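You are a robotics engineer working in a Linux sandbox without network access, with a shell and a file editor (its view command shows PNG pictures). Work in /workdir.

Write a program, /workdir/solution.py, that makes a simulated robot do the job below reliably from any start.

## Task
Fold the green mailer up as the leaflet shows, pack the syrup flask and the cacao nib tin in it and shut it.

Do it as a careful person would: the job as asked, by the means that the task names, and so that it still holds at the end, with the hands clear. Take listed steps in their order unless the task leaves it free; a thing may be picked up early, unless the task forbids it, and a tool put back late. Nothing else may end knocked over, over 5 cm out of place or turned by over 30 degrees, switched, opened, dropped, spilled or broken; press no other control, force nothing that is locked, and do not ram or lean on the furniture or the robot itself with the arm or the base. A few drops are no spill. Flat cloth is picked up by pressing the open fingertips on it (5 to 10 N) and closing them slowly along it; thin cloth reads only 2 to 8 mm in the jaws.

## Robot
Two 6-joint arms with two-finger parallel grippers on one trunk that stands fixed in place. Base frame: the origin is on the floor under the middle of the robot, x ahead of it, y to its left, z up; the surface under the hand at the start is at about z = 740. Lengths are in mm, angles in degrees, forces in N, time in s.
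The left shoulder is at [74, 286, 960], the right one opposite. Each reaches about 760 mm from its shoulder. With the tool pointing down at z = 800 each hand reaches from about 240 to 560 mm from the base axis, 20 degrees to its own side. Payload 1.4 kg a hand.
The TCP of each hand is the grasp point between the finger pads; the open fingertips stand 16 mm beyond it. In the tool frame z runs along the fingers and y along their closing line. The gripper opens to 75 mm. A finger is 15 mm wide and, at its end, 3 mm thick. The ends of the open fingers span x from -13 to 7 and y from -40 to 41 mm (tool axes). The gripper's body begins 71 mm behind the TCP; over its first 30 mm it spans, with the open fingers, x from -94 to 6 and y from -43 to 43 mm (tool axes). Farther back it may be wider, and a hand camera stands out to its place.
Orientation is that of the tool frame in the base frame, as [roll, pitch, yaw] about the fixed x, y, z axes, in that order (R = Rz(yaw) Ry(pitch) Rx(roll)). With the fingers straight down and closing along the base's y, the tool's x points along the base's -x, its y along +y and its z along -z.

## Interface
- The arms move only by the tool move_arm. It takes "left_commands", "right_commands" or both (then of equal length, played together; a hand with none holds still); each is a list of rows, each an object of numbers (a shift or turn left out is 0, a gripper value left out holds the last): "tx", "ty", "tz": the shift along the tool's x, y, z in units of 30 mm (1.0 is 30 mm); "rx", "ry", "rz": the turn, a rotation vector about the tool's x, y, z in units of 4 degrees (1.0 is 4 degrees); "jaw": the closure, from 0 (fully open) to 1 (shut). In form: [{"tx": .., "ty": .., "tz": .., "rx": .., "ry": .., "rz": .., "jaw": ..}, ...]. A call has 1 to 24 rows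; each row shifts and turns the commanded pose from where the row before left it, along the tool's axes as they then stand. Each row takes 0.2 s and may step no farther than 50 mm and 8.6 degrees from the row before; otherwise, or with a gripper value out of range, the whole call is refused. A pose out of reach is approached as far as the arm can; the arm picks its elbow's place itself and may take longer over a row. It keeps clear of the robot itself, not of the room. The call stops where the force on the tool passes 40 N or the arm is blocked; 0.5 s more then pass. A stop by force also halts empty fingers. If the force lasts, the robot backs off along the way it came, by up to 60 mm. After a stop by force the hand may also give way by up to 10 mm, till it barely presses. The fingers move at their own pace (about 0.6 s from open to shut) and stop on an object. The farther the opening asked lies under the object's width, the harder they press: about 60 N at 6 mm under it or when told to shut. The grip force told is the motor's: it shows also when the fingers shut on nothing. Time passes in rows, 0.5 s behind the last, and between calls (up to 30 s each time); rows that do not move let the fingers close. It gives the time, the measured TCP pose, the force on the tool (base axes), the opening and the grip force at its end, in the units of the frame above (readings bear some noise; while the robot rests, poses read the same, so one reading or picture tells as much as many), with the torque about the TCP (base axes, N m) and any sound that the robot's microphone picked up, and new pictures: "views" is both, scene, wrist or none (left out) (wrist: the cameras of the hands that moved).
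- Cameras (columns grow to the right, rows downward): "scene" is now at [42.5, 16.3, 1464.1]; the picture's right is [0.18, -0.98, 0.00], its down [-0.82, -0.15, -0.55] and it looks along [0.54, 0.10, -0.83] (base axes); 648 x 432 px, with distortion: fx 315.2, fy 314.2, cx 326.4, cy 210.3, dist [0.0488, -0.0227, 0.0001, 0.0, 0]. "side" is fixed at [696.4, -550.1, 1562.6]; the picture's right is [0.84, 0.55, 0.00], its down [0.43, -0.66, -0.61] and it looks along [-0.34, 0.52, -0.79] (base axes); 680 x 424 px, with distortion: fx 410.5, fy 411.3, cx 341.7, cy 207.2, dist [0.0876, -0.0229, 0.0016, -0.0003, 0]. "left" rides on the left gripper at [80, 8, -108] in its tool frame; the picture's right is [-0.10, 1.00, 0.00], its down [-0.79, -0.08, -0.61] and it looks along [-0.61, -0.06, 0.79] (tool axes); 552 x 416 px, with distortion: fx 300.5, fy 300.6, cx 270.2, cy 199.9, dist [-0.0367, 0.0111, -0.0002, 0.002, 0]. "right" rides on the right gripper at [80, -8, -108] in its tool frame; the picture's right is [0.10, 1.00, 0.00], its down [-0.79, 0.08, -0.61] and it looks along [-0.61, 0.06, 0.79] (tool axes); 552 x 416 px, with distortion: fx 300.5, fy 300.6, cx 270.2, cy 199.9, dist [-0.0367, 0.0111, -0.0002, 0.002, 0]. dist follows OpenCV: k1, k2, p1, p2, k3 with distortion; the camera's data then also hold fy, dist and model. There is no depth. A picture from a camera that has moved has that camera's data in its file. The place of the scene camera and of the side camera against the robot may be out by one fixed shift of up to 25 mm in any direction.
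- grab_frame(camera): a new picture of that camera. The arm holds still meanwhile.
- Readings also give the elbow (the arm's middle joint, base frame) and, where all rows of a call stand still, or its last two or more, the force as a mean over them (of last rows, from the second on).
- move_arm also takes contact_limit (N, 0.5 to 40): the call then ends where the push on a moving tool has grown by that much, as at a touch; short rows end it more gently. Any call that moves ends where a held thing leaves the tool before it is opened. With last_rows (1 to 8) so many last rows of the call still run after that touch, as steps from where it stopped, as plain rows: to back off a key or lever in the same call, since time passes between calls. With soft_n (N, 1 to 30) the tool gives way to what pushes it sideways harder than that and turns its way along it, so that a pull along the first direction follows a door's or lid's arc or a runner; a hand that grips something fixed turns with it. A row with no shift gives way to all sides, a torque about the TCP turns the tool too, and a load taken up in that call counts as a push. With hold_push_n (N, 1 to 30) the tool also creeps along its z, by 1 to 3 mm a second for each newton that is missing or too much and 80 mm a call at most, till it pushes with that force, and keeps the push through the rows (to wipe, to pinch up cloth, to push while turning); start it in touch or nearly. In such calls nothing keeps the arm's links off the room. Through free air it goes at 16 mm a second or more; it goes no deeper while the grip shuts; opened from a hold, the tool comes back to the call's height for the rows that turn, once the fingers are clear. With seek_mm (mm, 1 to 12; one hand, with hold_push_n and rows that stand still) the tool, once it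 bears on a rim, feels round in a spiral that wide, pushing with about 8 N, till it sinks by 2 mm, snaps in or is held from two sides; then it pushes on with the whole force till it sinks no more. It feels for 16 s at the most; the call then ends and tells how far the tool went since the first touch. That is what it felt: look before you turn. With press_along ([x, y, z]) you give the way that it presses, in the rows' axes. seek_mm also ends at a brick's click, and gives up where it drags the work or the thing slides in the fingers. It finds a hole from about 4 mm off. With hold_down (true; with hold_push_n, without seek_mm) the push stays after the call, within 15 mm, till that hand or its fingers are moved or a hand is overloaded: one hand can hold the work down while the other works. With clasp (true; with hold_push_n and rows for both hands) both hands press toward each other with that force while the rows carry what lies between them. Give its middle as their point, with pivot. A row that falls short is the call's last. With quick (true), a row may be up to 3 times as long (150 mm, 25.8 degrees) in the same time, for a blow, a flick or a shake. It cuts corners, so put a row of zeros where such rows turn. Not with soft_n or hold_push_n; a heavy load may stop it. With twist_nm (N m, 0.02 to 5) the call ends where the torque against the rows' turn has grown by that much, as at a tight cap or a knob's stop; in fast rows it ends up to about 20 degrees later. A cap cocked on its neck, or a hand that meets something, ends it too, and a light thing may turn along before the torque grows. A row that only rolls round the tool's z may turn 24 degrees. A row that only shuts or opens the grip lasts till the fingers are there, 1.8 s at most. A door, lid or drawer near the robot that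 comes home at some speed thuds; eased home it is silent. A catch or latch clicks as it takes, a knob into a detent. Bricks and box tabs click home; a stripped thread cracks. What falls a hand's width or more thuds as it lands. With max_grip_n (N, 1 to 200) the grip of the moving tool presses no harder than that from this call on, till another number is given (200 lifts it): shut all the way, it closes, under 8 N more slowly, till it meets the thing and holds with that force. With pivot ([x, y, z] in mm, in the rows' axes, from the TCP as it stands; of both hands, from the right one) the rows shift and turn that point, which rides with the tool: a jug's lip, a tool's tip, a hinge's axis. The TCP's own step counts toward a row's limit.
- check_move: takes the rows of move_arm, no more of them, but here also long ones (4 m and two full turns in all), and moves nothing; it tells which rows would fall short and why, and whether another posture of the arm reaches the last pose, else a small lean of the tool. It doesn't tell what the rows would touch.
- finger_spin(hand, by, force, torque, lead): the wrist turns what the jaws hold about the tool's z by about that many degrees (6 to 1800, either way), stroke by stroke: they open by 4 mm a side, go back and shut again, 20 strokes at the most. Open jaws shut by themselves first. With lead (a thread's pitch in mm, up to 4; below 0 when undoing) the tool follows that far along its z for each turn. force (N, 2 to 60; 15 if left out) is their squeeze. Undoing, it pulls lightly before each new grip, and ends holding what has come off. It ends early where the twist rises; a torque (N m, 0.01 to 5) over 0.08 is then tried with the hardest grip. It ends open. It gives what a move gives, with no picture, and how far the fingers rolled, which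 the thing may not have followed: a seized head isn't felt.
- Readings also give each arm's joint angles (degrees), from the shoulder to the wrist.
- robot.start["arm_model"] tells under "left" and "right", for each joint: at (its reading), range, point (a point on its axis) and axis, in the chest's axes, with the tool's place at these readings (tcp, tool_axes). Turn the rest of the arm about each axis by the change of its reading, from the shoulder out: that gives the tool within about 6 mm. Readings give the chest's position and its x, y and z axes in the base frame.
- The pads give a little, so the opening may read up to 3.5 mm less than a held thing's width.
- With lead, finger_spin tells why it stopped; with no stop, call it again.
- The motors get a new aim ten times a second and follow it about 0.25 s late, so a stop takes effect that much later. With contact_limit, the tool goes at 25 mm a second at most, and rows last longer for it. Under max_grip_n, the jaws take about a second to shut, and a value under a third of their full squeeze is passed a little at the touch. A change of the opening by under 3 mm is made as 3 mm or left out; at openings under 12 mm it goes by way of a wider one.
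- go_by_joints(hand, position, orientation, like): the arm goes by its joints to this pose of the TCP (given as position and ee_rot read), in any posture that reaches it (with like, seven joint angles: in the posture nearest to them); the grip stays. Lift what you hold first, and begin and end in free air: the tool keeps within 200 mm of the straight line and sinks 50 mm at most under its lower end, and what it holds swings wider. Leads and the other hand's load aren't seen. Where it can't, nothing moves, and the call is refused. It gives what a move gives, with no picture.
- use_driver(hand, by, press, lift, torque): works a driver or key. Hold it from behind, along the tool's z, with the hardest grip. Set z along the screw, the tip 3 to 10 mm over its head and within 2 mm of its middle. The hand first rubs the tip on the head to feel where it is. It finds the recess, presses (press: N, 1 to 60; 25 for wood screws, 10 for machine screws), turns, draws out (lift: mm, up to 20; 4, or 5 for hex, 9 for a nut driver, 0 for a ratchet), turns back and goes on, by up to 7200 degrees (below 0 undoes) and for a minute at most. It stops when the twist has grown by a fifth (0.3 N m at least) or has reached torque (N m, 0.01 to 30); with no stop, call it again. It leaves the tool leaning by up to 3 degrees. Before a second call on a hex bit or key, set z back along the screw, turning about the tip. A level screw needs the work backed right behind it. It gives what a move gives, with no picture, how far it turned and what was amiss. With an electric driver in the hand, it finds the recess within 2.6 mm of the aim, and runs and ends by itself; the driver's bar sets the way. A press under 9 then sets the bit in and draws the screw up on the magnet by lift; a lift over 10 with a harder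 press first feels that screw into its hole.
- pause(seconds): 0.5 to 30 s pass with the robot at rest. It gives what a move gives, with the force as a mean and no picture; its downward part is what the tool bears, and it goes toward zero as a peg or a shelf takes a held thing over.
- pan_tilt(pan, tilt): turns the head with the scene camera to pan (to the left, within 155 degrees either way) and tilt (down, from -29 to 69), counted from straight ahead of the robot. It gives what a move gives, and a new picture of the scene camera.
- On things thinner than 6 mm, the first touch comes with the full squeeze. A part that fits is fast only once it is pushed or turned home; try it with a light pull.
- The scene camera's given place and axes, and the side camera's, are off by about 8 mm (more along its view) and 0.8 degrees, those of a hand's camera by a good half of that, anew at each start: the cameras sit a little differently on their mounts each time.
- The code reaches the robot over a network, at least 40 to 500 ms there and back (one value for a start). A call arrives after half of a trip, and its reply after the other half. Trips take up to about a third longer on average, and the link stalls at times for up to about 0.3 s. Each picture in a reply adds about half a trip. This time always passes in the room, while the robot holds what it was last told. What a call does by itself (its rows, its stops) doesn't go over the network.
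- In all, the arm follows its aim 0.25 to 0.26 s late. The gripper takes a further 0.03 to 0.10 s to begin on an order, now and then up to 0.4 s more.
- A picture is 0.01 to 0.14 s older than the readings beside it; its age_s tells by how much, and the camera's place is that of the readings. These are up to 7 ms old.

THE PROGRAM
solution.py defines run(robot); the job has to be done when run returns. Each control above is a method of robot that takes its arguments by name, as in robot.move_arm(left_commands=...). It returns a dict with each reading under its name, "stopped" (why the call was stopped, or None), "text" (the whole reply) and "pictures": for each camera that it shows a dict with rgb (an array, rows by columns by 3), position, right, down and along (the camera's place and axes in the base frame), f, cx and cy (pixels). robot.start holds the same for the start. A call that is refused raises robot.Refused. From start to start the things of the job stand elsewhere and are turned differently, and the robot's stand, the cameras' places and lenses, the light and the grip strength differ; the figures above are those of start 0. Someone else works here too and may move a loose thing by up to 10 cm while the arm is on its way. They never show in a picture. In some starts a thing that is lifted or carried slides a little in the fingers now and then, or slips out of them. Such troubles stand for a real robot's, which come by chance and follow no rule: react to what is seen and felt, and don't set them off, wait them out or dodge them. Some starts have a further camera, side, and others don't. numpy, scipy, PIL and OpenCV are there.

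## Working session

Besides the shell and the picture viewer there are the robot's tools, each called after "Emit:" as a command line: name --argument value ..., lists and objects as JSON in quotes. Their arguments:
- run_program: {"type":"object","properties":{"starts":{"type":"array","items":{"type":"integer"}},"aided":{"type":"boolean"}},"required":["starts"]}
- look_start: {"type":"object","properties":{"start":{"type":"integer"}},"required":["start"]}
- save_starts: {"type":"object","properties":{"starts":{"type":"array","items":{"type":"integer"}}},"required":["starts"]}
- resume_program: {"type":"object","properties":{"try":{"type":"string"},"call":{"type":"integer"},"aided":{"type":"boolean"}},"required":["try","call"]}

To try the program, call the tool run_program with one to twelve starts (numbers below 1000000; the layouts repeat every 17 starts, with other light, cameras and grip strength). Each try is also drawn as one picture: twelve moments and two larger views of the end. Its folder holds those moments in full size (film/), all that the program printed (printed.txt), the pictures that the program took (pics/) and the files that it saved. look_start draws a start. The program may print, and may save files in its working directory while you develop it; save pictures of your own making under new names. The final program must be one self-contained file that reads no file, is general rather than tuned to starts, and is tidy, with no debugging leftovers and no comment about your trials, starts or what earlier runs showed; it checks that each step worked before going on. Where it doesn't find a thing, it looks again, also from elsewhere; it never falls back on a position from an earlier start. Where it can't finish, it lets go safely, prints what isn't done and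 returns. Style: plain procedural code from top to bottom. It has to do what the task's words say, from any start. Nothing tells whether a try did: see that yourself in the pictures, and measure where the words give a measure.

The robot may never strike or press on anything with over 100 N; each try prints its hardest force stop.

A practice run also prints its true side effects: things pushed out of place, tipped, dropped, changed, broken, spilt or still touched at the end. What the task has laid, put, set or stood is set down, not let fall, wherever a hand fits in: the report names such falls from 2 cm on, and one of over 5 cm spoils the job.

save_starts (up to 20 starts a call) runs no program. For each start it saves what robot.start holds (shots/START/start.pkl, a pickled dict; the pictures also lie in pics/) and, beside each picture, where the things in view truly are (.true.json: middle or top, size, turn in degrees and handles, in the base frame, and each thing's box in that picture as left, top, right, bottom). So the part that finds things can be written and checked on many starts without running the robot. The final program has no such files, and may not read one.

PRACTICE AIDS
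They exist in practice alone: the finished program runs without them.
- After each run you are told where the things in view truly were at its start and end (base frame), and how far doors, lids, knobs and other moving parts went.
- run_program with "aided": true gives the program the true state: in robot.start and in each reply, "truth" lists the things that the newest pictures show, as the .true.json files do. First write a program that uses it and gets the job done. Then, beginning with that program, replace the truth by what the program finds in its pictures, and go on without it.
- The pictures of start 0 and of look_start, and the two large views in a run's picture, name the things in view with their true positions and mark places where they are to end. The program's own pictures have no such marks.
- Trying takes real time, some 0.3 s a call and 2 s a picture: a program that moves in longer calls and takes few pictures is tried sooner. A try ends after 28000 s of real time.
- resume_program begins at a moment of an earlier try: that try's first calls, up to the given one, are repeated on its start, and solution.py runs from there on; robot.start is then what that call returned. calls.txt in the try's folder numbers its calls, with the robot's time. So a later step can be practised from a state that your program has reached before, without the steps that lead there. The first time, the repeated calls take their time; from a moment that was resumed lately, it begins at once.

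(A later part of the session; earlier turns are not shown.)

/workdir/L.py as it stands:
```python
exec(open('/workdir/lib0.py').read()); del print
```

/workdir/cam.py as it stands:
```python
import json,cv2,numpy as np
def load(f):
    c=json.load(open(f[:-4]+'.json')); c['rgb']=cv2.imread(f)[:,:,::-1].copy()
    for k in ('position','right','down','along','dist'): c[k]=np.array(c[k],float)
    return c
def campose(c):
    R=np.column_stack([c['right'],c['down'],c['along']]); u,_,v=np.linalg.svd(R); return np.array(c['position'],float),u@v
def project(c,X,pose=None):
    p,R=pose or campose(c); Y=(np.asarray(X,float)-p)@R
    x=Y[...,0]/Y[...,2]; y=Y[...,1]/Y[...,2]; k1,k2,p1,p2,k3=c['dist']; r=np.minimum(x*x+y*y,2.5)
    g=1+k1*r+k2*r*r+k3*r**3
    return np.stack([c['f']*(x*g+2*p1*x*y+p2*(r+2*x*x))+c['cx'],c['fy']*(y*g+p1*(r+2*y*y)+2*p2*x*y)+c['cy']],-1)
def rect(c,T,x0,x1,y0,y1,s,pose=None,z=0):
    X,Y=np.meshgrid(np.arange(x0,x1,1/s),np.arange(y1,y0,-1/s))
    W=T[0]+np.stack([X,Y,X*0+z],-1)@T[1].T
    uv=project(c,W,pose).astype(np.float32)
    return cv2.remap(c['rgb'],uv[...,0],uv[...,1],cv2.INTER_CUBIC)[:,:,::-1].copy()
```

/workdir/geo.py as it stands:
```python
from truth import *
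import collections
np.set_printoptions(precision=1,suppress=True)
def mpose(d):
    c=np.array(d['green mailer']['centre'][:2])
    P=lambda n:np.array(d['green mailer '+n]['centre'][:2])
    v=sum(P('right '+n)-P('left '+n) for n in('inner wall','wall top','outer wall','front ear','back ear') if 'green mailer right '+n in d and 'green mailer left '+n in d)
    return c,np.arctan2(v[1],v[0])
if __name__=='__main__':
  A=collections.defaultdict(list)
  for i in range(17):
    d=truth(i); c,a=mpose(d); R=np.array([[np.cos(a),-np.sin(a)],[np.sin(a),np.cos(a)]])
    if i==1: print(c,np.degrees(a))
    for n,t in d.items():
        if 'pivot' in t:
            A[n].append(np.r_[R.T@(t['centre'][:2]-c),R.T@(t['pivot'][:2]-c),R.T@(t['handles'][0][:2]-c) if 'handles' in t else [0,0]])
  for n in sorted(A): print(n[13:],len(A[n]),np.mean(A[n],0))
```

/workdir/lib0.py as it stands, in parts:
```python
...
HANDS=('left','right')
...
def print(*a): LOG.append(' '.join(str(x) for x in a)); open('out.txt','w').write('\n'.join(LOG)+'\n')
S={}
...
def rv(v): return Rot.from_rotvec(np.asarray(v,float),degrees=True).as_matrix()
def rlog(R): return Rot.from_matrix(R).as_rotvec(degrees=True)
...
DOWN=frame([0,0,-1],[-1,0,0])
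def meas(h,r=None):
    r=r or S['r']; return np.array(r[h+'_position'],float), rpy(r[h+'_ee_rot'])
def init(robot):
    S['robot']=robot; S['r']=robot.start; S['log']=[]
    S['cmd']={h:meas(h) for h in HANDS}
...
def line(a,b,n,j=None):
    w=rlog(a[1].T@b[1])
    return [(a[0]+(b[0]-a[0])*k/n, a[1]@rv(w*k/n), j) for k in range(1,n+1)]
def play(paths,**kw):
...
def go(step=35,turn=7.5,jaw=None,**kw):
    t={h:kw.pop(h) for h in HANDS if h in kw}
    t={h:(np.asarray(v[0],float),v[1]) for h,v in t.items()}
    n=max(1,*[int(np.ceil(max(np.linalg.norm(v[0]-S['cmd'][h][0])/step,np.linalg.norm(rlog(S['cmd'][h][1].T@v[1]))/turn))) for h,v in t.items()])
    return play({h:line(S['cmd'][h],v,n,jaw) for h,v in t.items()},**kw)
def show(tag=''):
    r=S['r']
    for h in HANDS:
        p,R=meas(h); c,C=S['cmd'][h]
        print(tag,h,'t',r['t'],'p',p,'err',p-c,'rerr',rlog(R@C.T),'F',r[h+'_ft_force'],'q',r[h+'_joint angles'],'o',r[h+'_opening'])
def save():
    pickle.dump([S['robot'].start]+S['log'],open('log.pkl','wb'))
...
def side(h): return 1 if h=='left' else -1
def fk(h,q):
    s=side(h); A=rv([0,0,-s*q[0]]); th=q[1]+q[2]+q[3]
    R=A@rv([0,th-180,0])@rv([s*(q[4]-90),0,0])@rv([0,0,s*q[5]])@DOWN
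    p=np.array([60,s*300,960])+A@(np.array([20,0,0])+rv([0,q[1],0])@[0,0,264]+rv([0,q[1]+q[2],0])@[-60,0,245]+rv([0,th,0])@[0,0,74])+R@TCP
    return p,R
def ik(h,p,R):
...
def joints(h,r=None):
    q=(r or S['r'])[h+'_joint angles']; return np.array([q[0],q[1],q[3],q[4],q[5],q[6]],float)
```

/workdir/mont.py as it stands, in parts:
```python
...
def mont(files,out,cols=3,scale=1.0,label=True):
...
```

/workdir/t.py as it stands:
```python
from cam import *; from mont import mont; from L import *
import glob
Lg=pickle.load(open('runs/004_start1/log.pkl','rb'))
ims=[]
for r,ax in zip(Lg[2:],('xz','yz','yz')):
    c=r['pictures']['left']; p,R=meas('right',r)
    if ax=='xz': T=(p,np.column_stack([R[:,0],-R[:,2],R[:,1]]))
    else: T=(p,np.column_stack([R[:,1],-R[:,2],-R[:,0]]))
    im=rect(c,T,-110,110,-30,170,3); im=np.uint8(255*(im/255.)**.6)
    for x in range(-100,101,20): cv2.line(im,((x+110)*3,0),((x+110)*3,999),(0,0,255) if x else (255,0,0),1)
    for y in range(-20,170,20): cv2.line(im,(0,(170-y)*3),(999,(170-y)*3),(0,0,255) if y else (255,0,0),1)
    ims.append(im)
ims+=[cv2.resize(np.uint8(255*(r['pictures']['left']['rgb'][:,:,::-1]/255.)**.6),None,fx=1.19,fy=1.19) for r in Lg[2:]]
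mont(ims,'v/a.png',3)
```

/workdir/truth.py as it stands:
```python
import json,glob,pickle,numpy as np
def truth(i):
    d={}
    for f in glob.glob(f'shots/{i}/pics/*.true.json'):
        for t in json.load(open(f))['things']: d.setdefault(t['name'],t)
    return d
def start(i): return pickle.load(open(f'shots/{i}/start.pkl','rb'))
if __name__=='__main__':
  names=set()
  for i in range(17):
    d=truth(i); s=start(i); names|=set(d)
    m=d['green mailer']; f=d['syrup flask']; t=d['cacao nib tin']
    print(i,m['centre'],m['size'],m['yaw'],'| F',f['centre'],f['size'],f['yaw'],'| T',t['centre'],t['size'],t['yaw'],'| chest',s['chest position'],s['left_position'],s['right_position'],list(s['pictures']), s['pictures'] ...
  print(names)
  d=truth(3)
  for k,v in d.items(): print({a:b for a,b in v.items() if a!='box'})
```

View /workdir/v/a.png

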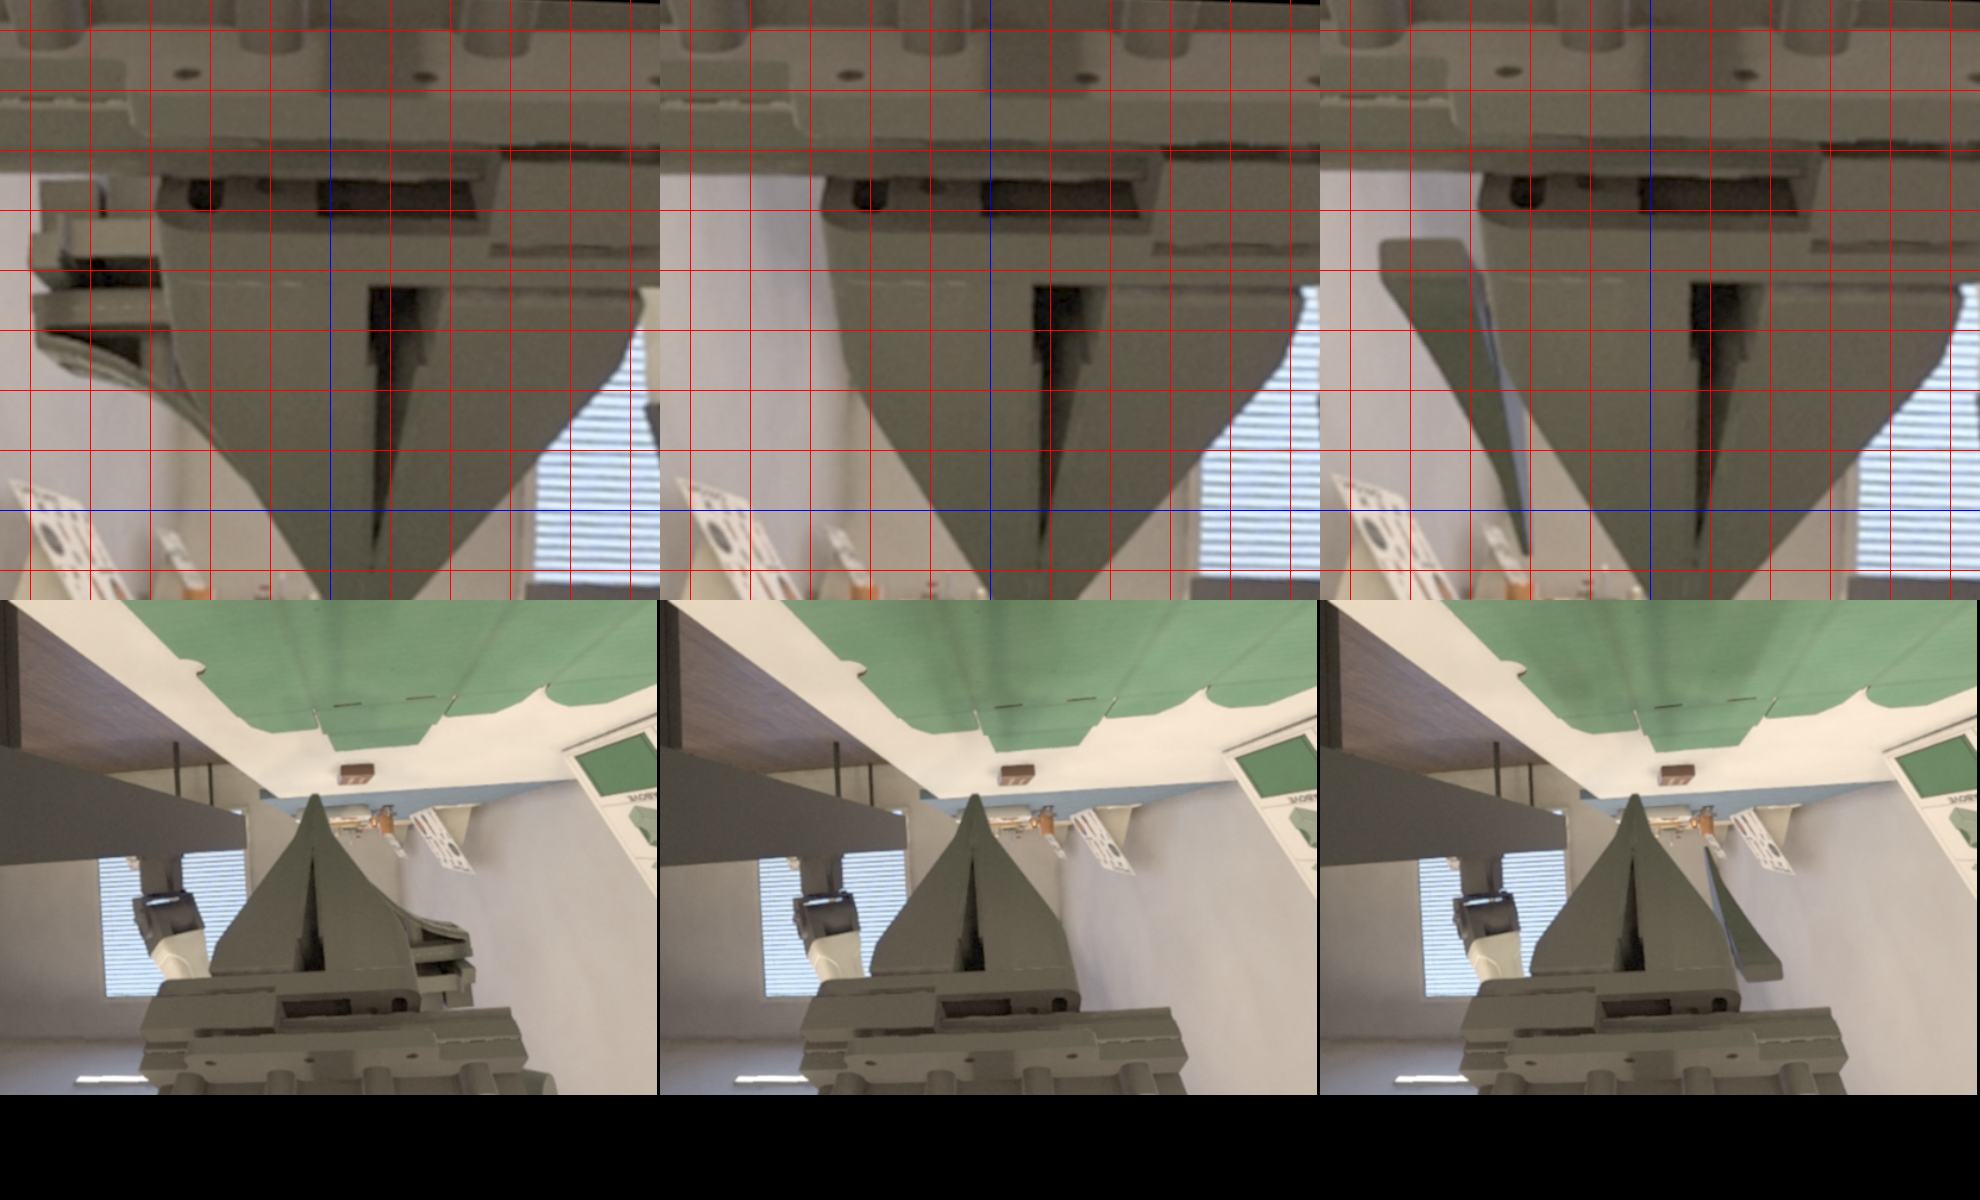

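```bash
cd /workdir && cat > e1.py <<'E'
def run(robot):
    init(robot)
    Rl=rv([-75,0,0])@rv([0,0,-90])@DOWN
    P=[330,110,935]
    go(left=([330,200,950],DOWN),right=([330,-150,950],DOWN),jaw=0)
    go(left=(P,Rl),right=([350,-70,860],DOWN),views='wrist'); show()
    go(right=([330,-70,860],rv([0,0,90])@DOWN),left=(P,Rl),views='wrist'); show()
    play({'right':[(*S['cmd']['right'],1)]*4,'left':[(*S['cmd']['left'],0)]*4},views='wrist'); show()
    save()
E
cat lib0.py e1.py > solution.py; python3 -c "
from L import *
Rl=rv([-75,0,0])@rv([0,0,-90])@DOWN
print(ik('left',[330,110,935],Rl))"
```

```text
(array([  8.6,   1.4, 135.7,  13.8,  17.2, -59.7]), np.float64(15.233239445580779))
```

Emit:
run_program --starts '[1]'

```text
start 1: the program ran to its end; ended at 11 s after 4 calls; force stops 0; side effects: none; picture: runs/005_start1/film.png
truly, at the start (base frame, mm): green mailer middle [377.0, 31.0, 741.0], turned -87.0 degrees; syrup flask middle [363.0, 335.0, 751.0], turned 62.0 degrees; green mailer inside top [381.0, 31.0, 743.0], turned -87.0 degrees; cacao nib tin middle [369.0, -333.0, 750.0], turned 85.0 degrees; green mailer left outer wall middle [370.0, 159.0, 741.0], turned to -0.0 degrees (shut 90.0, open 0.0); green mailer left wall top middle [368.0, 197.0, 741.0], turned to 0.0 degrees (shut 90.0, open 0.0); green mailer right front ear middle [294.0, -89.0, 741.0], turned to -0.0 degrees (shut 90.0, open 0.0); green mailer left inner wall middle [366.0, 234.0, 741.0], turned to 0.0 degrees (shut 90.0, open 0.0); green mailer right outer wall middle [384.0, -97.0, 741.0], turned to -0.0 degrees (shut 90.0, open 0.0); green mailer right wall top middle [386.0, -134.0, 741.0], turned to 0.0 degrees (shut 90.0, open 0.0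); green mailer left front ear middle [281.0, 141.0, 741.0], turned to -0.0 degrees (shut 90.0, open 0.0); green mailer right inner wall middle [388.0, -172.0, 741.0], turned to 0.0 degrees (shut 90.0, open 0.0); green mailer left back ear middle [460.0, 151.0, 741.0], turned to 0.0 degrees (shut 90.0, open 0.0); green mailer front wall middle [287.0, 26.0, 741.0], turned to 0.0 degrees (shut 90.0, open 0.0); green mailer right back ear middle [473.0, -79.0, 741.0], turned to 0.0 degrees (shut 90.0, open 0.0); green mailer back wall middle [468.0, 36.0, 741.0], turned to -0.0 degrees (shut 90.0, open 0.0)
truly, at the end (base frame, mm): green mailer middle [377.0, 31.0, 741.0], turned -87.0 degrees; syrup flask middle [363.0, 335.0, 751.0], turned 62.0 degrees; green mailer inside top [381.0, 31.0, 743.0], turned -87.0 degrees; cacao nib tin middle [369.0, -333.0, 750.0], turned 85.0 degrees; green mailer right front ear middle [294.0, -89.0, 741.0], turned to -0.0 degrees (shut 90.0, open 0.0); green mailer right outer wall middle [384.0, -97.0, 741.0], turned to -0.0 degrees (shut 90.0, open 0.0); green mailer right wall top middle [386.0, -134.0, 741.0], turned to 0.0 degrees (shut 90.0, open 0.0); green mailer right inner wall middle [388.0, -172.0, 741.0], turned to 0.0 degrees (shut 90.0, open 0.0); green mailer front wall middle [287.0, 26.0, 741.0], turned to 0.0 degrees (shut 90.0, open 0.0); green mailer right back ear middle [473.0, -79.0, 741.0], turned to 0.0 degrees (shut 90.0, open 0.0); green mailer left front ear middle [281.0, 141.0, 741.0], turned to -0.0 degrees (shut 90.0, open 0.0); green mailer left outer wall middle [370.0, 159.0, 741.0], turned to -0.0 degrees (shut 90.0, open 0.0); green mailer left wall top middle [368.0, 197.0, 741.0], turned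 to 0.0 degrees (shut 90.0, open 0.0); green mailer back wall middle [468.0, 36.0, 741.0], turned to -0.0 degrees (shut 90.0, open 0.0); green mailer left inner wall middle [366.0, 234.0, 741.0], turned to 0.0 degrees (shut 90.0, open 0.0); green mailer left back ear middle [460.0, 151.0, 741.0], turned to 0.0 degrees (shut 90.0, open 0.0)
truly, parts that move: green mailer left outer wall turns from 90 (shut) to 0 (open) degrees: -0 at the start, -0 to -0 on the way, -0 at the end; green mailer left wall top turns from 90 (shut) to 0 (open) degrees: 0 at the start, 0 to 0 on the way, 0 at the end; green mailer right front ear turns from 90 (shut) to 0 (open) degrees: -0 at the start, -0 to -0 on the way, -0 at the end; green mailer left inner wall turns from 90 (shut) to 0 (open) degrees: 0 at the start, 0 to 0 on the way, 0 at the end; green mailer right outer wall turns from 90 (shut) to 0 (open) degrees: -0 at the start, -0 to -0 on the way, -0 at the end; green mailer right wall top turns from 90 (shut) to 0 (open) degrees: 0 at the start, 0 to 0 on the way, 0 at the end; green mailer left front ear turns from 90 (shut) to 0 (open) degrees: -0 at the start, -0 to -0 on the way, -0 at the end; green mailer right inner wall turns from 90 (shut) to 0 (open) degrees: 0 at the start, 0 to 0 on the way, 0 at the end
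```

```bash
cd /workdir && sed -i 's/004_start1/005_start1/; s/^ims+=.*//' t.py && python3 t.py
```

```text
(no output)
```

View /workdir/v/a.png

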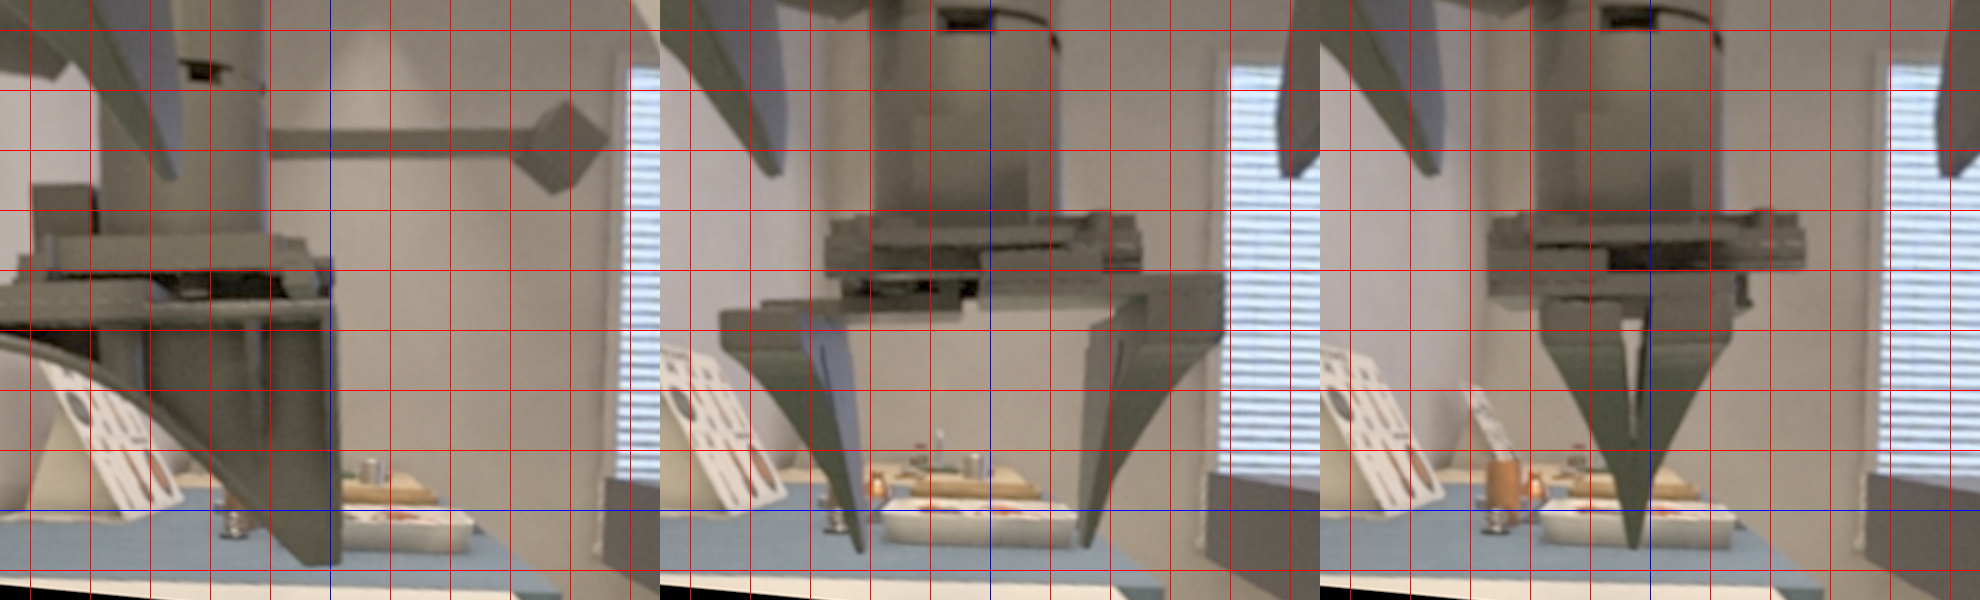

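```bash
cd /workdir
cat > e1.py <<'E'
def run(robot):
    init(robot)
    T=[t for t in robot.start['truth'] if t['name']=='green mailer'][0]
    c=np.array(T['centre']); rng=np.random.default_rng(1)
    park={h:([280,330*side(h),950],DOWN) for h in HANDS}
    go(**park,jaw=0,views='both')
    go(**park,jaw=1,views='wrist')
    for h in HANDS:
        s=side(h); n=0
        while n<24:
            R=rv([rng.uniform(-45,15)*s,rng.uniform(-25,25),0])@rv([0,0,s*rng.uniform(-120,40)])@DOWN
            p=c+[rng.uniform(-60,80),s*rng.uniform(-40,150),rng.uniform(70,130)]
            cam=p+R@[80,0,-108]; d=R@[-.45,0,.89]; hit=cam+d*(742-cam[2])/d[2]
            if d[2]>-.65 or np.linalg.norm(hit-c)>130 or cam[0]<200: continue
            if min(ik(h,x[0],x[1])[1] for x in line(S['cmd'][h],(p,R),12))<4: continue
            go(**{h:(p,R)},views='wrist'); show(); n+=1
        go(**{h:([c[0]-40,s*150,900],DOWN)}); go(**park)
    save()
E
cat lib0.py e1.py > solution.py
```

```text
(no output)
```

Emit:
run_program --starts '[1,12]' --aided true

```text
start 1: the program ran to its end; ended at 141 s after 54 calls; force stops 0; side effects: none; picture: runs/006_start1/film.png
truly, at the start (base frame, mm): green mailer middle [377.0, 31.0, 741.0], turned -87.0 degrees; syrup flask middle [363.0, 335.0, 751.0], turned 62.0 degrees; green mailer inside top [381.0, 31.0, 743.0], turned -87.0 degrees; cacao nib tin middle [369.0, -333.0, 750.0], turned 85.0 degrees; green mailer left outer wall middle [370.0, 159.0, 741.0], turned to -0.0 degrees (shut 90.0, open 0.0); green mailer left wall top middle [368.0, 197.0, 741.0], turned to 0.0 degrees (shut 90.0, open 0.0); green mailer right front ear middle [294.0, -89.0, 741.0], turned to -0.0 degrees (shut 90.0, open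 0.0); green mailer left inner wall middle [366.0, 234.0, 741.0], turned to 0.0 degrees (shut 90.0, open 0.0); green mailer right outer wall middle [384.0, -97.0, 741.0], turned to -0.0 degrees (shut 90.0, open 0.0); green mailer right wall top middle [386.0, -134.0, 741.0], turned to 0.0 degrees (shut 90.0, open 0.0); green mailer left front ear middle [281.0, 141.0, 741.0], turned to -0.0 degrees (shut 90.0, open 0.0); green mailer right inner wall middle [388.0, -172.0, 741.0], turned to 0.0 degrees (shut 90.0, open 0.0); green mailer left back ear middle [460.0, 151.0, 741.0], turned to 0.0 degrees (shut 90.0, open 0.0); green mailer front wall middle [287.0, 26.0, 741.0], turned to 0.0 degrees (shut 90.0, open 0.0); green mailer right back ear middle [473.0, -79.0, 741.0], turned to 0.0 degrees (shut 90.0, open 0.0); green mailer back wall middle [468.0, 36.0, 741.0], turned to -0.0 degrees (shut 90.0, open 0.0)
truly, at the end (base frame, mm): green mailer middle [377.0, 31.0, 741.0], turned -87.0 degrees; syrup flask middle [363.0, 335.0, 751.0], turned 62.0 degrees; green mailer inside top [381.0, 31.0, 743.0], turned -87.0 degrees; cacao nib tin middle [369.0, -333.0, 750.0], turned 85.0 degrees; green mailer left inner wall middle [366.0, 234.0, 741.0], turned to 0.0 degrees (shut 90.0, open 0.0); green mailer left wall top middle [368.0, 197.0, 741.0], turned to 0.0 degrees (shut 90.0, open 0.0); green mailer right inner wall middle [388.0, -172.0, 741.0], turned to 0.0 degrees (shut 90.0, open 0.0); green mailer left front ear middle [281.0, 141.0, 741.0], turned to -0.0 degrees (shut 90.0, open 0.0); green mailer left outer wall middle [370.0, 159.0, 741.0], turned to -0.0 degrees (shut 90.0, open 0.0); green mailer right wall top middle [386.0, -134.0, 741.0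], turned to 0.0 degrees (shut 90.0, open 0.0); green mailer right front ear middle [294.0, -89.0, 741.0], turned to -0.0 degrees (shut 90.0, open 0.0); green mailer right outer wall middle [384.0, -97.0, 741.0], turned to -0.0 degrees (shut 90.0, open 0.0); green mailer left back ear middle [460.0, 151.0, 741.0], turned to 0.0 degrees (shut 90.0, open 0.0); green mailer front wall middle [287.0, 26.0, 741.0], turned to 0.0 degrees (shut 90.0, open 0.0); green mailer right back ear middle [473.0, -79.0, 741.0], turned to 0.0 degrees (shut 90.0, open 0.0); green mailer left lid wing middle [551.0, 149.0, 741.0], turned to 0.0 degrees (shut 90.0, open 0.0)
truly, parts that move: green mailer left outer wall turns from 90 (shut) to 0 (open) degrees: -0 at the start, -0 to -0 on the way, -0 at the end; green mailer left wall top turns from 90 (shut) to 0 (open) degrees: 0 at the start, 0 to 0 on the way, 0 at the end; green mailer right front ear turns from 90 (shut) to 0 (open) degrees: -0 at the start, -0 to -0 on the way, -0 at the end; green mailer left inner wall turns from 90 (shut) to 0 (open) degrees: 0 at the start, 0 to 0 on the way, 0 at the end; green mailer right outer wall turns from 90 (shut) to 0 (open) degrees: -0 at the start, -0 to -0 on the way, -0 at the end; green mailer right wall top turns from 90 (shut) to 0 (open) degrees: 0 at the start, 0 to 0 on the way, 0 at the end; green mailer left front ear turns from 90 (shut) to 0 (open) degrees: -0 at the start, -0 to -0 on the way, -0 at the end; green mailer right inner wall turns from 90 (shut) to 0 (open) degrees: 0 at the start, 0 to 0 on the way, 0 at the end

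start 12: the program ran to its end; ended at 147 s after 54 calls; force stops 0; side effects: none; picture: runs/006_start12/film.png
truly, at the start (base frame, mm): green mailer middle [361.0, 14.0, 741.0], turned -73.0 degrees; syrup flask middle [465.0, 357.0, 751.0], turned 25.0 degrees; green mailer inside top [365.0, 15.0, 743.0], turned -73.0 degrees; cacao nib tin middle [449.0, -325.0, 750.0], turned 157.0 degrees; green mailer left wall top middle [311.0, 172.0, 741.0], turned to 0.0 degrees (shut 90.0, open 0.0); green mailer left outer wall middle [323.0, 136.0, 741.0], turned to -0.0 degrees (shut 90.0, open 0.0); green mailer left inner wall middle [300.0, 208.0, 741.0], turned to 0.0 degrees (shut 90.0, open 0.0); green mailer left back ear middle [412.0, 151.0, 741.0], turned to 0.0 degrees (shut 90.0, open 0.0); green mailer right front ear middle [310.0, -123.0, 741.0], turned to -0.0 degrees (shut 90.0, open 0.0); green mailer left front ear middle [241.0, 97.0, 741.0], turned to -0.0 degrees (shut 90.0, open 0.0); green mailer left lid wing middle [501.0, 171.0, 741.0], turned to 0.0 degrees (shut 90.0, open 0.0); green mailer right outer wall middle [400.0, -108.0, 741.0], turned to -0.0 degrees (shut 90.0, open 0.0); green mailer right wall top middle [411.0, -144.0, 741.0], turned to 0.0 degrees (shut 90.0, open 0.0); green mailer front wall middle [275.0, -13.0, 741.0], turned to 0.0 degrees (shut 90.0, open 0.0); green mailer right inner wall middle [422.0, -180.0, 741.0], turned to 0.0 degrees (shut 90.0, open 0.0); green mailer back wall middle [448.0, 41.0, 741.0], turned to -0.0 degrees (shut 90.0, open 0.0)
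truly, at the end (base frame, mm): green mailer middle [361.0, 14.0, 741.0], turned -73.0 degrees; syrup flask middle [465.0, 357.0, 751.0], turned 25.0 degrees; green mailer inside top [365.0, 15.0, 743.0], turned -73.0 degrees; cacao nib tin middle [449.0, -325.0, 750.0], turned 157.0 degrees; green mailer left inner wall middle [300.0, 208.0, 741.0], turned to 0.0 degrees (shut 90.0, open 0.0); green mailer left wall top middle [311.0, 172.0, 741.0], turned to 0.0 degrees (shut 90.0, open 0.0); green mailer left outer wall middle [323.0, 136.0, 741.0], turned to -0.0 degrees (shut 90.0, open 0.0); green mailer right inner wall middle [422.0, -180.0, 741.0], turned to 0.0 degrees (shut 90.0, open 0.0); green mailer right front ear middle [310.0, -123.0, 741.0], turned to -0.0 degrees (shut 90.0, open 0.0); green mailer left back ear middle [412.0, 151.0, 741.0], turned to 0.0 degrees (shut 90.0, open 0.0); green mailer right wall top middle [411.0, -144.0, 741.0], turned to 0.0 degrees (shut 90.0, open 0.0); green mailer left front ear middle [241.0, 97.0, 741.0], turned to -0.0 degrees (shut 90.0, open 0.0); green mailer right outer wall middle [400.0, -108.0, 741.0], turned to -0.0 degrees (shut 90.0, open 0.0); green mailer left lid wing middle [501.0, 171.0, 741.0], turned to 0.0 degrees (shut 90.0, open 0.0); green mailer front wall middle [275.0, -13.0, 741.0], turned to 0.0 degrees (shut 90.0, open 0.0); green mailer right back ear middle [481.0, -69.0, 741.0], turned to 0.0 degrees (shut 90.0, open 0.0)
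truly, parts that move: green mailer left wall top turns from 90 (shut) to 0 (open) degrees: 0 at the start, 0 to 0 on the way, 0 at the end; green mailer left outer wall turns from 90 (shut) to 0 (open) degrees: -0 at the start, -0 to -0 on the way, -0 at the end; green mailer left inner wall turns from 90 (shut) to 0 (open) degrees: 0 at the start, 0 to 0 on the way, 0 at the end; green mailer left back ear turns from 90 (shut) to 0 (open) degrees: 0 at the start, 0 to 0 on the way, 0 at the end; green mailer right front ear turns from 90 (shut) to 0 (open) degrees: -0 at the start, -0 to -0 on the way, -0 at the end; green mailer left front ear turns from 90 (shut) to 0 (open) degrees: -0 at the start, -0 to -0 on the way, -0 at the end; green mailer left lid wing turns from 90 (shut) to 0 (open) degrees: 0 at the start, 0 to 0 on the way, 0 at the end; green mailer right outer wall turns from 90 (shut) to 0 (open) degrees: -0 at the start, -0 to -0 on the way, -0 at the end
```

```bash
cd /workdir && cat > vis0.py <<'E'
from scipy.optimize import least_squares
def rv(v):
    return cv2.Rodrigues(np.radians(np.asarray(v,float)))[0]
HALF=np.array([(0,-114.6),(7,-117.5),(10,-124.6),(93,-124.6),(93,-122.5),(120,-121),(143,-108),(143,-62),(140,-58.8),(93,-58.8),(93,-57.2),(163.5,-57.2),(163.5,-53.2),(235.7,-50.8),(235.7,50.8),(163.5,53.2),(163.5,57.2),(93,57.2),(93,58.8),(140,58.8),(143,62),(143,108),(120,121),(93,122.5),(83,127),(100,131.7),(112.5,138.3),(125,148.7),(135,161),(142.5,174),(142.5,207.5),(83,229),(83,236),(77.7,236),(77.7,279),(75.5,288),(69,295),(60,297.3),(0,297.3)],float)
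OUTLINE=np.vstack([HALF,HALF[-2:0:-1]*[-1,1]])
def samples(poly,step=4):
    P=[];N=[]
    for a,b in zip(poly,np.roll(poly,-1,0)):
        L=np.linalg.norm(b-a); n=int(L/step)
        for k in range(n): P.append(a+(b-a)*(k+.5)/n); N.append([(b-a)[1]/L,-(b-a)[0]/L])
    return np.c_[P,np.zeros(len(P))],np.c_[N,np.zeros(len(P))]
def campose(c):
    R=np.column_stack([c['right'],c['down'],c['along']]); u,_,v=np.linalg.svd(R); return np.array(c['position'],float),u@v
def project(c,X,pose=None):
    p,R=pose or campose(c); Y=(np.asarray(X,float)-p)@R
    z=np.maximum(Y[...,2],5); x=Y[...,0]/z; y=Y[...,1]/z; k1,k2,p1,p2,k3=c['dist']; r=np.minimum(x*x+y*y,2.5)
    g=1+k1*r+k2*r*r+k3*r**3
    return np.stack([c['f']*(x*g+2*p1*x*y+p2*(r+2*x*x))+c['cx'],c['fy']*(y*g+p1*(r+2*y*y)+2*p2*x*y)+c['cy']],-1)
def sample(a,Q,cval=0): return cv2.remap(a,np.float32(Q[...,0]),np.float32(Q[...,1]),cv2.INTER_LINEAR,borderMode=cv2.BORDER_CONSTANT,borderValue=cval)
FP,FN=samples(OUTLINE)
def flat_fit(c,pose,ws=(16,10,5,3,3),coarse=True):
    p,R=pose
    im=cv2.GaussianBlur(c['rgb'].astype(np.float32),(0,0),0.7)
    green=np.float32((im[...,1]>1.15*im[...,0])&(im[...,1]>40)); bright=np.float32((im[...,0]>100)&(im[...,1]<1.1*im[...,0]))
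    red=im[...,0].copy(); P0,N=FP,FN
    if coarse:
        best=-1e9; m=cv2.GaussianBlur(green-bright,(0,0),3)
        for a in np.arange(-14,15,1.):
            for b in np.arange(-14,15,1.):
                Q=R@rv([a,b,0]); i=sample(m,project(c,P0-N*4,(p,Q))[None]); o=sample(m,project(c,P0+N*4,(p,Q))[None])
                sc=(i*(i>0)*-o*(o<0)).sum()
                if sc>best: best,Rb=sc,Q
        R=Rb
    for w in ws:
        P=P0+[0,0,2.8]
        near=((p-P)*N).sum(1)>0; P[near,2]=0
        uv=project(c,P,(p,R)); t=project(c,P+np.cross([0,0,1],N),(p,R))-uv; n=np.c_[t[:,1],-t[:,0]]; n/=np.linalg.norm(n,axis=1)[:,None]+1e-9
        n*=np.sign(((project(c,P+N,(p,R))-uv)*n).sum(1))[:,None]
        s=np.arange(-w-4,w+4.1,.5); Q=uv[:,None]+s[None,:,None]*n[:,None]
        v=sample(red,Q); dd=v[:,9:-7]-v[:,7:-9]
        gi=sample(green,Q); d=dd*(gi[:,:-16]>.9)*(sample(bright,Q)[:,16:]>.9)
        k=np.argmax(d*np.exp(-(s[8:-8]/w)**2/2),1); i=np.arange(len(k)); ok=(d[i,k]>12)&(((P-p)@R)[:,2]>30)
        kk=np.clip(k,1,d.shape[1]-2)
        den=dd[i,kk-1]-2*dd[i,kk]+dd[i,kk+1]; sub=np.clip(.5*(dd[i,kk-1]-dd[i,kk+1])/np.where(abs(den)>1e-3,den,1e-3),-1,1)
        E=uv+(s[8:-8][kk]+sub*.5)[:,None]*n
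        if ok.sum()<10: return None
        def res(x): return np.r_[((project(c,P[ok],(p+x[:3],rv(x[3:])@R))-E[ok])*n[ok]).sum(1),x[:3]/20,x[3:]/5]
        f=least_squares(res,np.zeros(6),loss='cauchy',f_scale=w/4); p=p+f.x[:3]; R=rv(f.x[3:])@R
    return dict(pose=(p,R),n=ok.sum(),e=np.median(abs(f.fun[:-6])),P=P[ok],E=E[ok],N=n[ok],cov=np.linalg.inv(f.jac.T@f.jac))
E
cat > t.py <<'E'
from L import *
exec(open('vis0.py').read())
from geo import mpose
out={}
for st in (1,12):
  Lg=pickle.load(open(f'runs/006_start{st}/log.pkl','rb'))
  c0,a=mpose({t['name']:t for t in Lg[1]['truth']}); T=(np.r_[c0,740],rv([0,0,np.degrees(a)]))
  for h in HANDS:
    D=[]
    for r in Lg[3:]:
        if h not in r['pictures']: continue
        c=r['pictures'][h]; p0,R0=campose(c)
        f=flat_fit(c,(T[1].T@(p0-T[0]),T[1].T@R0))
        if f is None: continue
        p=T[0]+T[1]@f['pose'][0]; R=T[1]@f['pose'][1]; t,Q=meas(h,r); tip=R0.T@(t+Q@[0,0,16]-p0)
        f.update(q=joints(h,r),c={k:v for k,v in c.items() if k!='rgb'},T=T,tool=(t,Q)); D.append(f)
        if st==12 and h=='left': print(f['q'],f['n'],round(float(f['e']),2),'tip',p+R@tip-t-Q@[0,0,16],'rot',rlog(R@R0.T),np.sqrt(np.diag(f['cov']))[:3]*.5)
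    out[st,h]=D
pickle.dump(out,open('cal.pkl','wb'))
E
time python3 t.py
```

```text
[ 39.1  23.  109.   47.7  96.1   6.9] 293 0.34 tip [  0.2   6.  -11.3] rot [0.9 1.3 3.2] [0.1 0.2 0.2]
[ 30.8  23.6 105.2  36.4  88.1  44.9] 181 0.22 tip [  1.5   2.3 -10.1] rot [0.7 2.2 2.7] [0.6 0.2 0.4]
[25.2 54.  63.1 61.8 50.9 14.9] 93 0.22 tip [ 0.5 -6.4 -7.1] rot [2.2 3.6 2.3] [0.8 1.7 1.1]
[25.1 53.8 67.  51.5 57.7 36.1] 96 0.17 tip [ 0.1 -3.1 -9.4] rot [1.7 3.1 2.7] [0.9 0.7 0.7]
[41.5 26.3 99.5 57.4 98.7 16.3] 280 0.34 tip [  1.2   6.3 -12.3] rot [1.  1.  3.4] [0.2 0.2 0.2]
[28.8 47.3 80.3 71.  85.  13.7] 179 0.21 tip [-1.2  2.5 -9.6] rot [1.7 0.6 2.9] [0.2 0.2 0.1]
[ 46.7  23.6 111.3  33.6 108.7  56.8] 176 0.18 tip [  4.6   6.9 -11.2] rot [0.5 1.1 2.6] [0.7 0.3 0.3]
[ 54.1  26.  106.2  35.5 101.1  -3.6] 180 0.19 tip [  2.3   7.2 -14.5] rot [1.2 1.5 3.1] [0.5 0.2 0.3]
[34.2 43.1 82.9 63.1 92.6 43.7] 138 0.42 tip [  1.9   6.  -10.7] rot [0.7 0.7 2.6] [0.7 0.5 0.3]
[ 58.1  41.6  81.1  63.8 108.6 -19.1] 152 0.34 tip [  1.1  10.1 -14.3] rot [1.6 0.1 3.4] [0.5 0.5 0.3]
[ 40.6  21.7 113.2  29.2 100.1 -20.2] 228 0.3 tip [ -0.9   6.9 -14.2] rot [0.6 2.  2.8] [0.2 0.3 0.2]
[29.7 47.6 76.2 66.2 73.6 24.2] 214 0.46 tip [ 0.   0.7 -9.3] rot [1.9 1.5 3. ] [0.4 0.2 0.2]
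[ 47.   42.7  83.5  51.7  87.6 -60.2] 122 0.16 tip [ -5.2  11.  -12.9] rot [2.6 1.5 3.4] [0.7 1.  0.3]
[ 29.4  51.1  68.2  65.7  70.7 -44.5] 152 0.25 tip [-7.2  0.6 -8.8] rot [2.2 2.5 2.8] [0.4 0.2 0.2]
[36.1 40.5 77.5 65.5 77.8 -0.8] 196 0.31 tip [ -1.5   3.8 -10.9] rot [1.7 1.9 3.2] [0.3 0.2 0.2]
[17.  47.3 85.7 62.7 52.1 12.6] 230 0.39 tip [ 0.1 -3.6 -5.6] rot [1.6 2.8 2.3] [0.2 0.3 0.2]
[ 21.9  16.7 122.   33.3  69.8 -93.8] 248 0.29 tip [ -8.8   4.4 -12.7] rot [1.4 3.2 2.8] [0.1 0.1 0.2]
[ 45.2  64.9  39.5  73.2  91.6 -41.6] 119 0.27 tip [ -3.5   7.9 -13.5] rot [2.  1.6 3.4] [0.6 0.7 0.3]
[31.4 43.5 84.7 65.7 90.2  7.4] 187 0.25 tip [ -1.6   3.4 -10. ] rot [1.6 0.8 3. ] [0.2 0.2 0.1]
[ 43.9  42.7  82.8  47.3  70.1 -49.3] 32 0.32 tip [-54.2  -4.8 -53.4] rot [3.5 1.1 2.6] [6.9 5.1 6.5]
[ 49.5  42.7  87.4  61.9  92.3 -51.4] 87 0.26 tip [-3.1 12.4 -9.2] rot [2.4 0.5 3.1] [0.5 0.4 0.4]
[ 29.   33.3  87.4  61.3  81.1 -85.6] 222 0.3 tip [ -7.8   8.3 -10.1] rot [2.  1.8 3.1] [0.2 0.2 0.2]
[ 51.8  40.2  75.   66.6  79.6 -42.4] 132 0.15 tip [ -2.5   6.7 -12.3] rot [2.9 1.5 3. ] [0.5 1.  0.6]
[27.9 32.2 98.  38.2 64.4 -0.4] 172 0.16 tip [-2.5 -2.9 -9.6] rot [1.6 3.4 2.6] [0.5 0.4 0.3]
real	0m26.003s
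user	0m25.532s
sys	0m0.505s
```

```bash
cd /workdir && cat > t2.py <<'E'
from L import *
exec(open('vis0.py').read())
np.set_printoptions(precision=2)
C=pickle.load(open('cal.pkl','rb'))
def grav(q):
    a=np.radians([q[1],q[1]+q[2]-13.76,q[1]+q[2]+q[3]]); s=np.sin(a); c5=np.cos(np.radians(q[4]-90))
    t4=.25*s[2]*(c5*.7+.3); t3=t4+.55*s[1]; t2=t3+.8*s[0]
    return np.array([0,t2,t3,t4,.2*np.sin(np.radians(q[4]-90))*np.cos(a[2]),0])
def cam(h,d,x):
    q=d['q']; p0,R0=fk(h,q); p1,R1=fk(h,q+x[:6]+x[12:18]*grav(q))
    t,Q=d['tool']; cp,cR=campose(d['c']); cp=Q.T@(cp-t); cR=Q.T@cR
    Q1=R1@R0.T@Q; t1=t+p1-p0
    p=t1+Q1@(cp+x[6:9]); R=Q1@rv(x[9:12])@cR
    b=np.array([60,300*side(h),960]); B=rv(x[21:24]); p=b+B@(p-b)+x[18:21]; R=B@R
    T=d['T']; return T[1].T@(p-T[0]),T[1].T@R
for name,sig in [('off+mount',[3]*6+[4]*3+[.5]*3+[1e-4]*6+[1,1,1e-4,1e-4,1e-4,.2]),('+sag',[3]*6+[4]*3+[.5]*3+[3]*6+[1,1,1e-4,1e-4,1e-4,.2]),('+base',[3]*6+[4]*3+[.5]*3+[3]*6+[5]*3+[1]*3)]:
  sig=np.array(sig)
  for (st,h),D in C.items():
    D=[d for d in D if d['n']>100]
    def res(x):
        o=[x/sig]
        for d in D:
            p,R=cam(h,d,x); f=d['pose']; e=np.r_[p-f[0],rlog(R@f[1].T)]
            o.append(np.linalg.cholesky(np.linalg.inv(d['cov']*2+np.diag([.3]*3+[.05]*3)**2)).T@e)
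        return np.concatenate(o)
    f=least_squares(res,np.zeros(24),loss='soft_l1'); x=f.x
    E=[]
    for d in D:
        p,R=cam(h,d,x); tip=np.array([0,-20,145]); E.append(np.r_[p+R@tip-d['pose'][0]-d['pose'][1]@tip,rlog(R@d['pose'][1].T)])
    print(name,st,h,len(D),'rms',np.sqrt(np.mean(np.square(E),0)),'\n    off',x[:6],'mount',x[6:12],'sag',x[13:17],'base',x[18:])
E
time python3 t2.py
```

```text
off+mount 1 left 23 rms [1.43 1.43 0.68 0.38 0.37 0.26] 
    off [-0.26 -0.38  1.96 -0.6  -0.38  0.08] mount [-2.35  1.43 -2.77 -0.04  0.17 -0.04] sag [0. 0. 0. 0.] base [ 7.58  0.58 -0.    0.   -0.    0.  ]
off+mount 1 right 23 rms [1.26 1.53 1.25 0.24 0.37 0.28] 
    off [-0.29 -0.15  1.28  2.48 -0.03 -0.72] mount [-2.33 -0.8   2.65  0.06  0.19  0.01] sag [-0.  0.  0.  0.] base [15.95  1.58 -0.   -0.   -0.   -0.  ]
off+mount 12 left 20 rms [1.17 1.42 1.22 0.38 0.34 0.23] 
    off [-0.16 -0.33  2.15  0.2   0.38  2.92] mount [-2.13 -2.49  6.85  0.53  0.04  0.02] sag [ 0.  0.  0. -0.] base [10.21  0.43 -0.    0.   -0.    0.  ]
off+mount 12 right 24 rms [1.83 1.31 0.78 0.23 0.34 0.25] 
    off [-0.61 -0.43  1.41 -2.91 -1.94 -1.92] mount [ 3.27 -3.84 -9.22  0.1  -0.27  0.07] sag [0. 0. 0. 0.] base [-5.16 -0.64 -0.   -0.   -0.   -0.  ]
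+sag 1 left 23 rms [1.04 0.85 0.71 0.21 0.29 0.25] 
    off [-0.32 -1.05  0.68  0.17 -0.35  0.01] mount [-2.39  1.86  1.23 -0.05  0.19 -0.06] sag [0.39 1.28 5.45 2.14] base [ 5.85  0.56  0.    0.   -0.    0.  ]
+sag 1 right 23 rms [1.32 1.08 1.12 0.22 0.32 0.28] 
    off [-0.36  0.01 -0.21  2.95  0.02 -0.79] mount [-2.8  -1.09  4.85 -0.03  0.32  0.03] sag [-0.22  1.72  4.22  1.39] base [14.17  1.1  -0.   -0.   -0.   -0.  ]
+sag 12 left 20 rms [1.1  1.06 1.21 0.23 0.24 0.22] 
    off [-0.22 -1.17  0.2   0.98  0.4   2.84] mount [-2.33 -2.19 10.5   0.47  0.12 -0.01] sag [0.63 2.6  3.68 1.87] base [ 8.53  0.44  0.    0.   -0.    0.  ]
+sag 12 right 24 rms [1.65 0.93 0.85 0.21 0.31 0.26] 
    off [-0.63 -0.91  0.22 -2.52 -1.95 -1.94] mount [ 2.93 -4.27 -6.88  0.04 -0.29  0.06] sag [0.25 1.95 2.45 1.41] base [-5.58 -1.   -0.   -0.   -0.   -0.  ]
+base 1 left 23 rms [1.06 0.87 0.51 0.2  0.24 0.25] 
    off [-0.11 -0.02  0.83  0.04 -0.65  0.22] mount [-2.48  2.18  1.4  -0.01  0.16 -0.08] sag [0.14 0.86 5.36 3.44] base [ 6.    1.85  0.9  -0.03 -0.69  0.02]
+base 1 right 23 rms [1.38 1.11 1.06 0.21 0.28 0.28] 
    off [-0.34  0.15  0.16  3.18 -0.19 -0.75] mount [-2.81 -1.08  4.07 -0.03  0.32  0.03] sag [-0.03  1.09  4.47  3.34] base [14.82  1.46 -2.57  0.2  -0.61 -0.  ]
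+base 12 left 20 rms [1.24 0.95 0.82 0.16 0.19 0.22] 
    off [ 0.16 -0.32  1.14  1.09 -0.14  3.19] mount [-2.18 -1.82 10.26  0.52  0.09 -0.02] sag [0.6  0.54 5.08 3.9 ] base [ 9.79  2.15 -0.89  0.02 -1.05  0.03]
+base 12 right 24 rms [1.63 0.89 0.77 0.23 0.28 0.25] 
    off [-0.51 -0.72  0.34 -2.26 -2.16 -1.88] mount [ 2.93 -4.49 -6.34  0.   -0.3   0.06] sag [0.4  1.03 3.83 2.17] base [-6.16 -1.59 -0.47 -0.06 -0.37 -0.08]
real	0m48.700s
user	0m48.791s
sys	0m0.078s
```

```bash
cd /workdir && cat > t.py <<'E'
from L import *
exec(open('vis0.py').read())
from truth import *; from mont import mont
ims=[]
def crop(r,h,g):
    c=r['pictures'][h]; p,R=meas(h,r); Z=6
    for s in ((-1,1) if g>1 else (1,)):
        pts=np.array([[5,s*g,16],[5,s*(g+2.5),16],[-5,s*g,16],[5,s*g,0],[5,s*g,-20]])
        uv=project(c,p+pts@R.T); u,v=np.int32(uv[0])
        im=cv2.resize(c['rgb'][v-20:v+40,u-25:u+25,::-1],None,fx=Z,fy=Z,interpolation=cv2.INTER_CUBIC); im=np.uint8(255*(im/255.)**.6)
        for a in uv: cv2.circle(im,tuple(np.int32((a-[u-25,v-20]+.5)*Z)),2,(0,0,255),-1)
        ims.append(im)
for st in (1,12):
  Lg=pickle.load(open(f'runs/006_start{st}/log.pkl','rb'))
  for h in HANDS: crop(Lg[1],h,37.5); crop(Lg[2],h,0)
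mont(ims,'v/a.png',6)
E
python3 t.py
```

```text
(no output)
```

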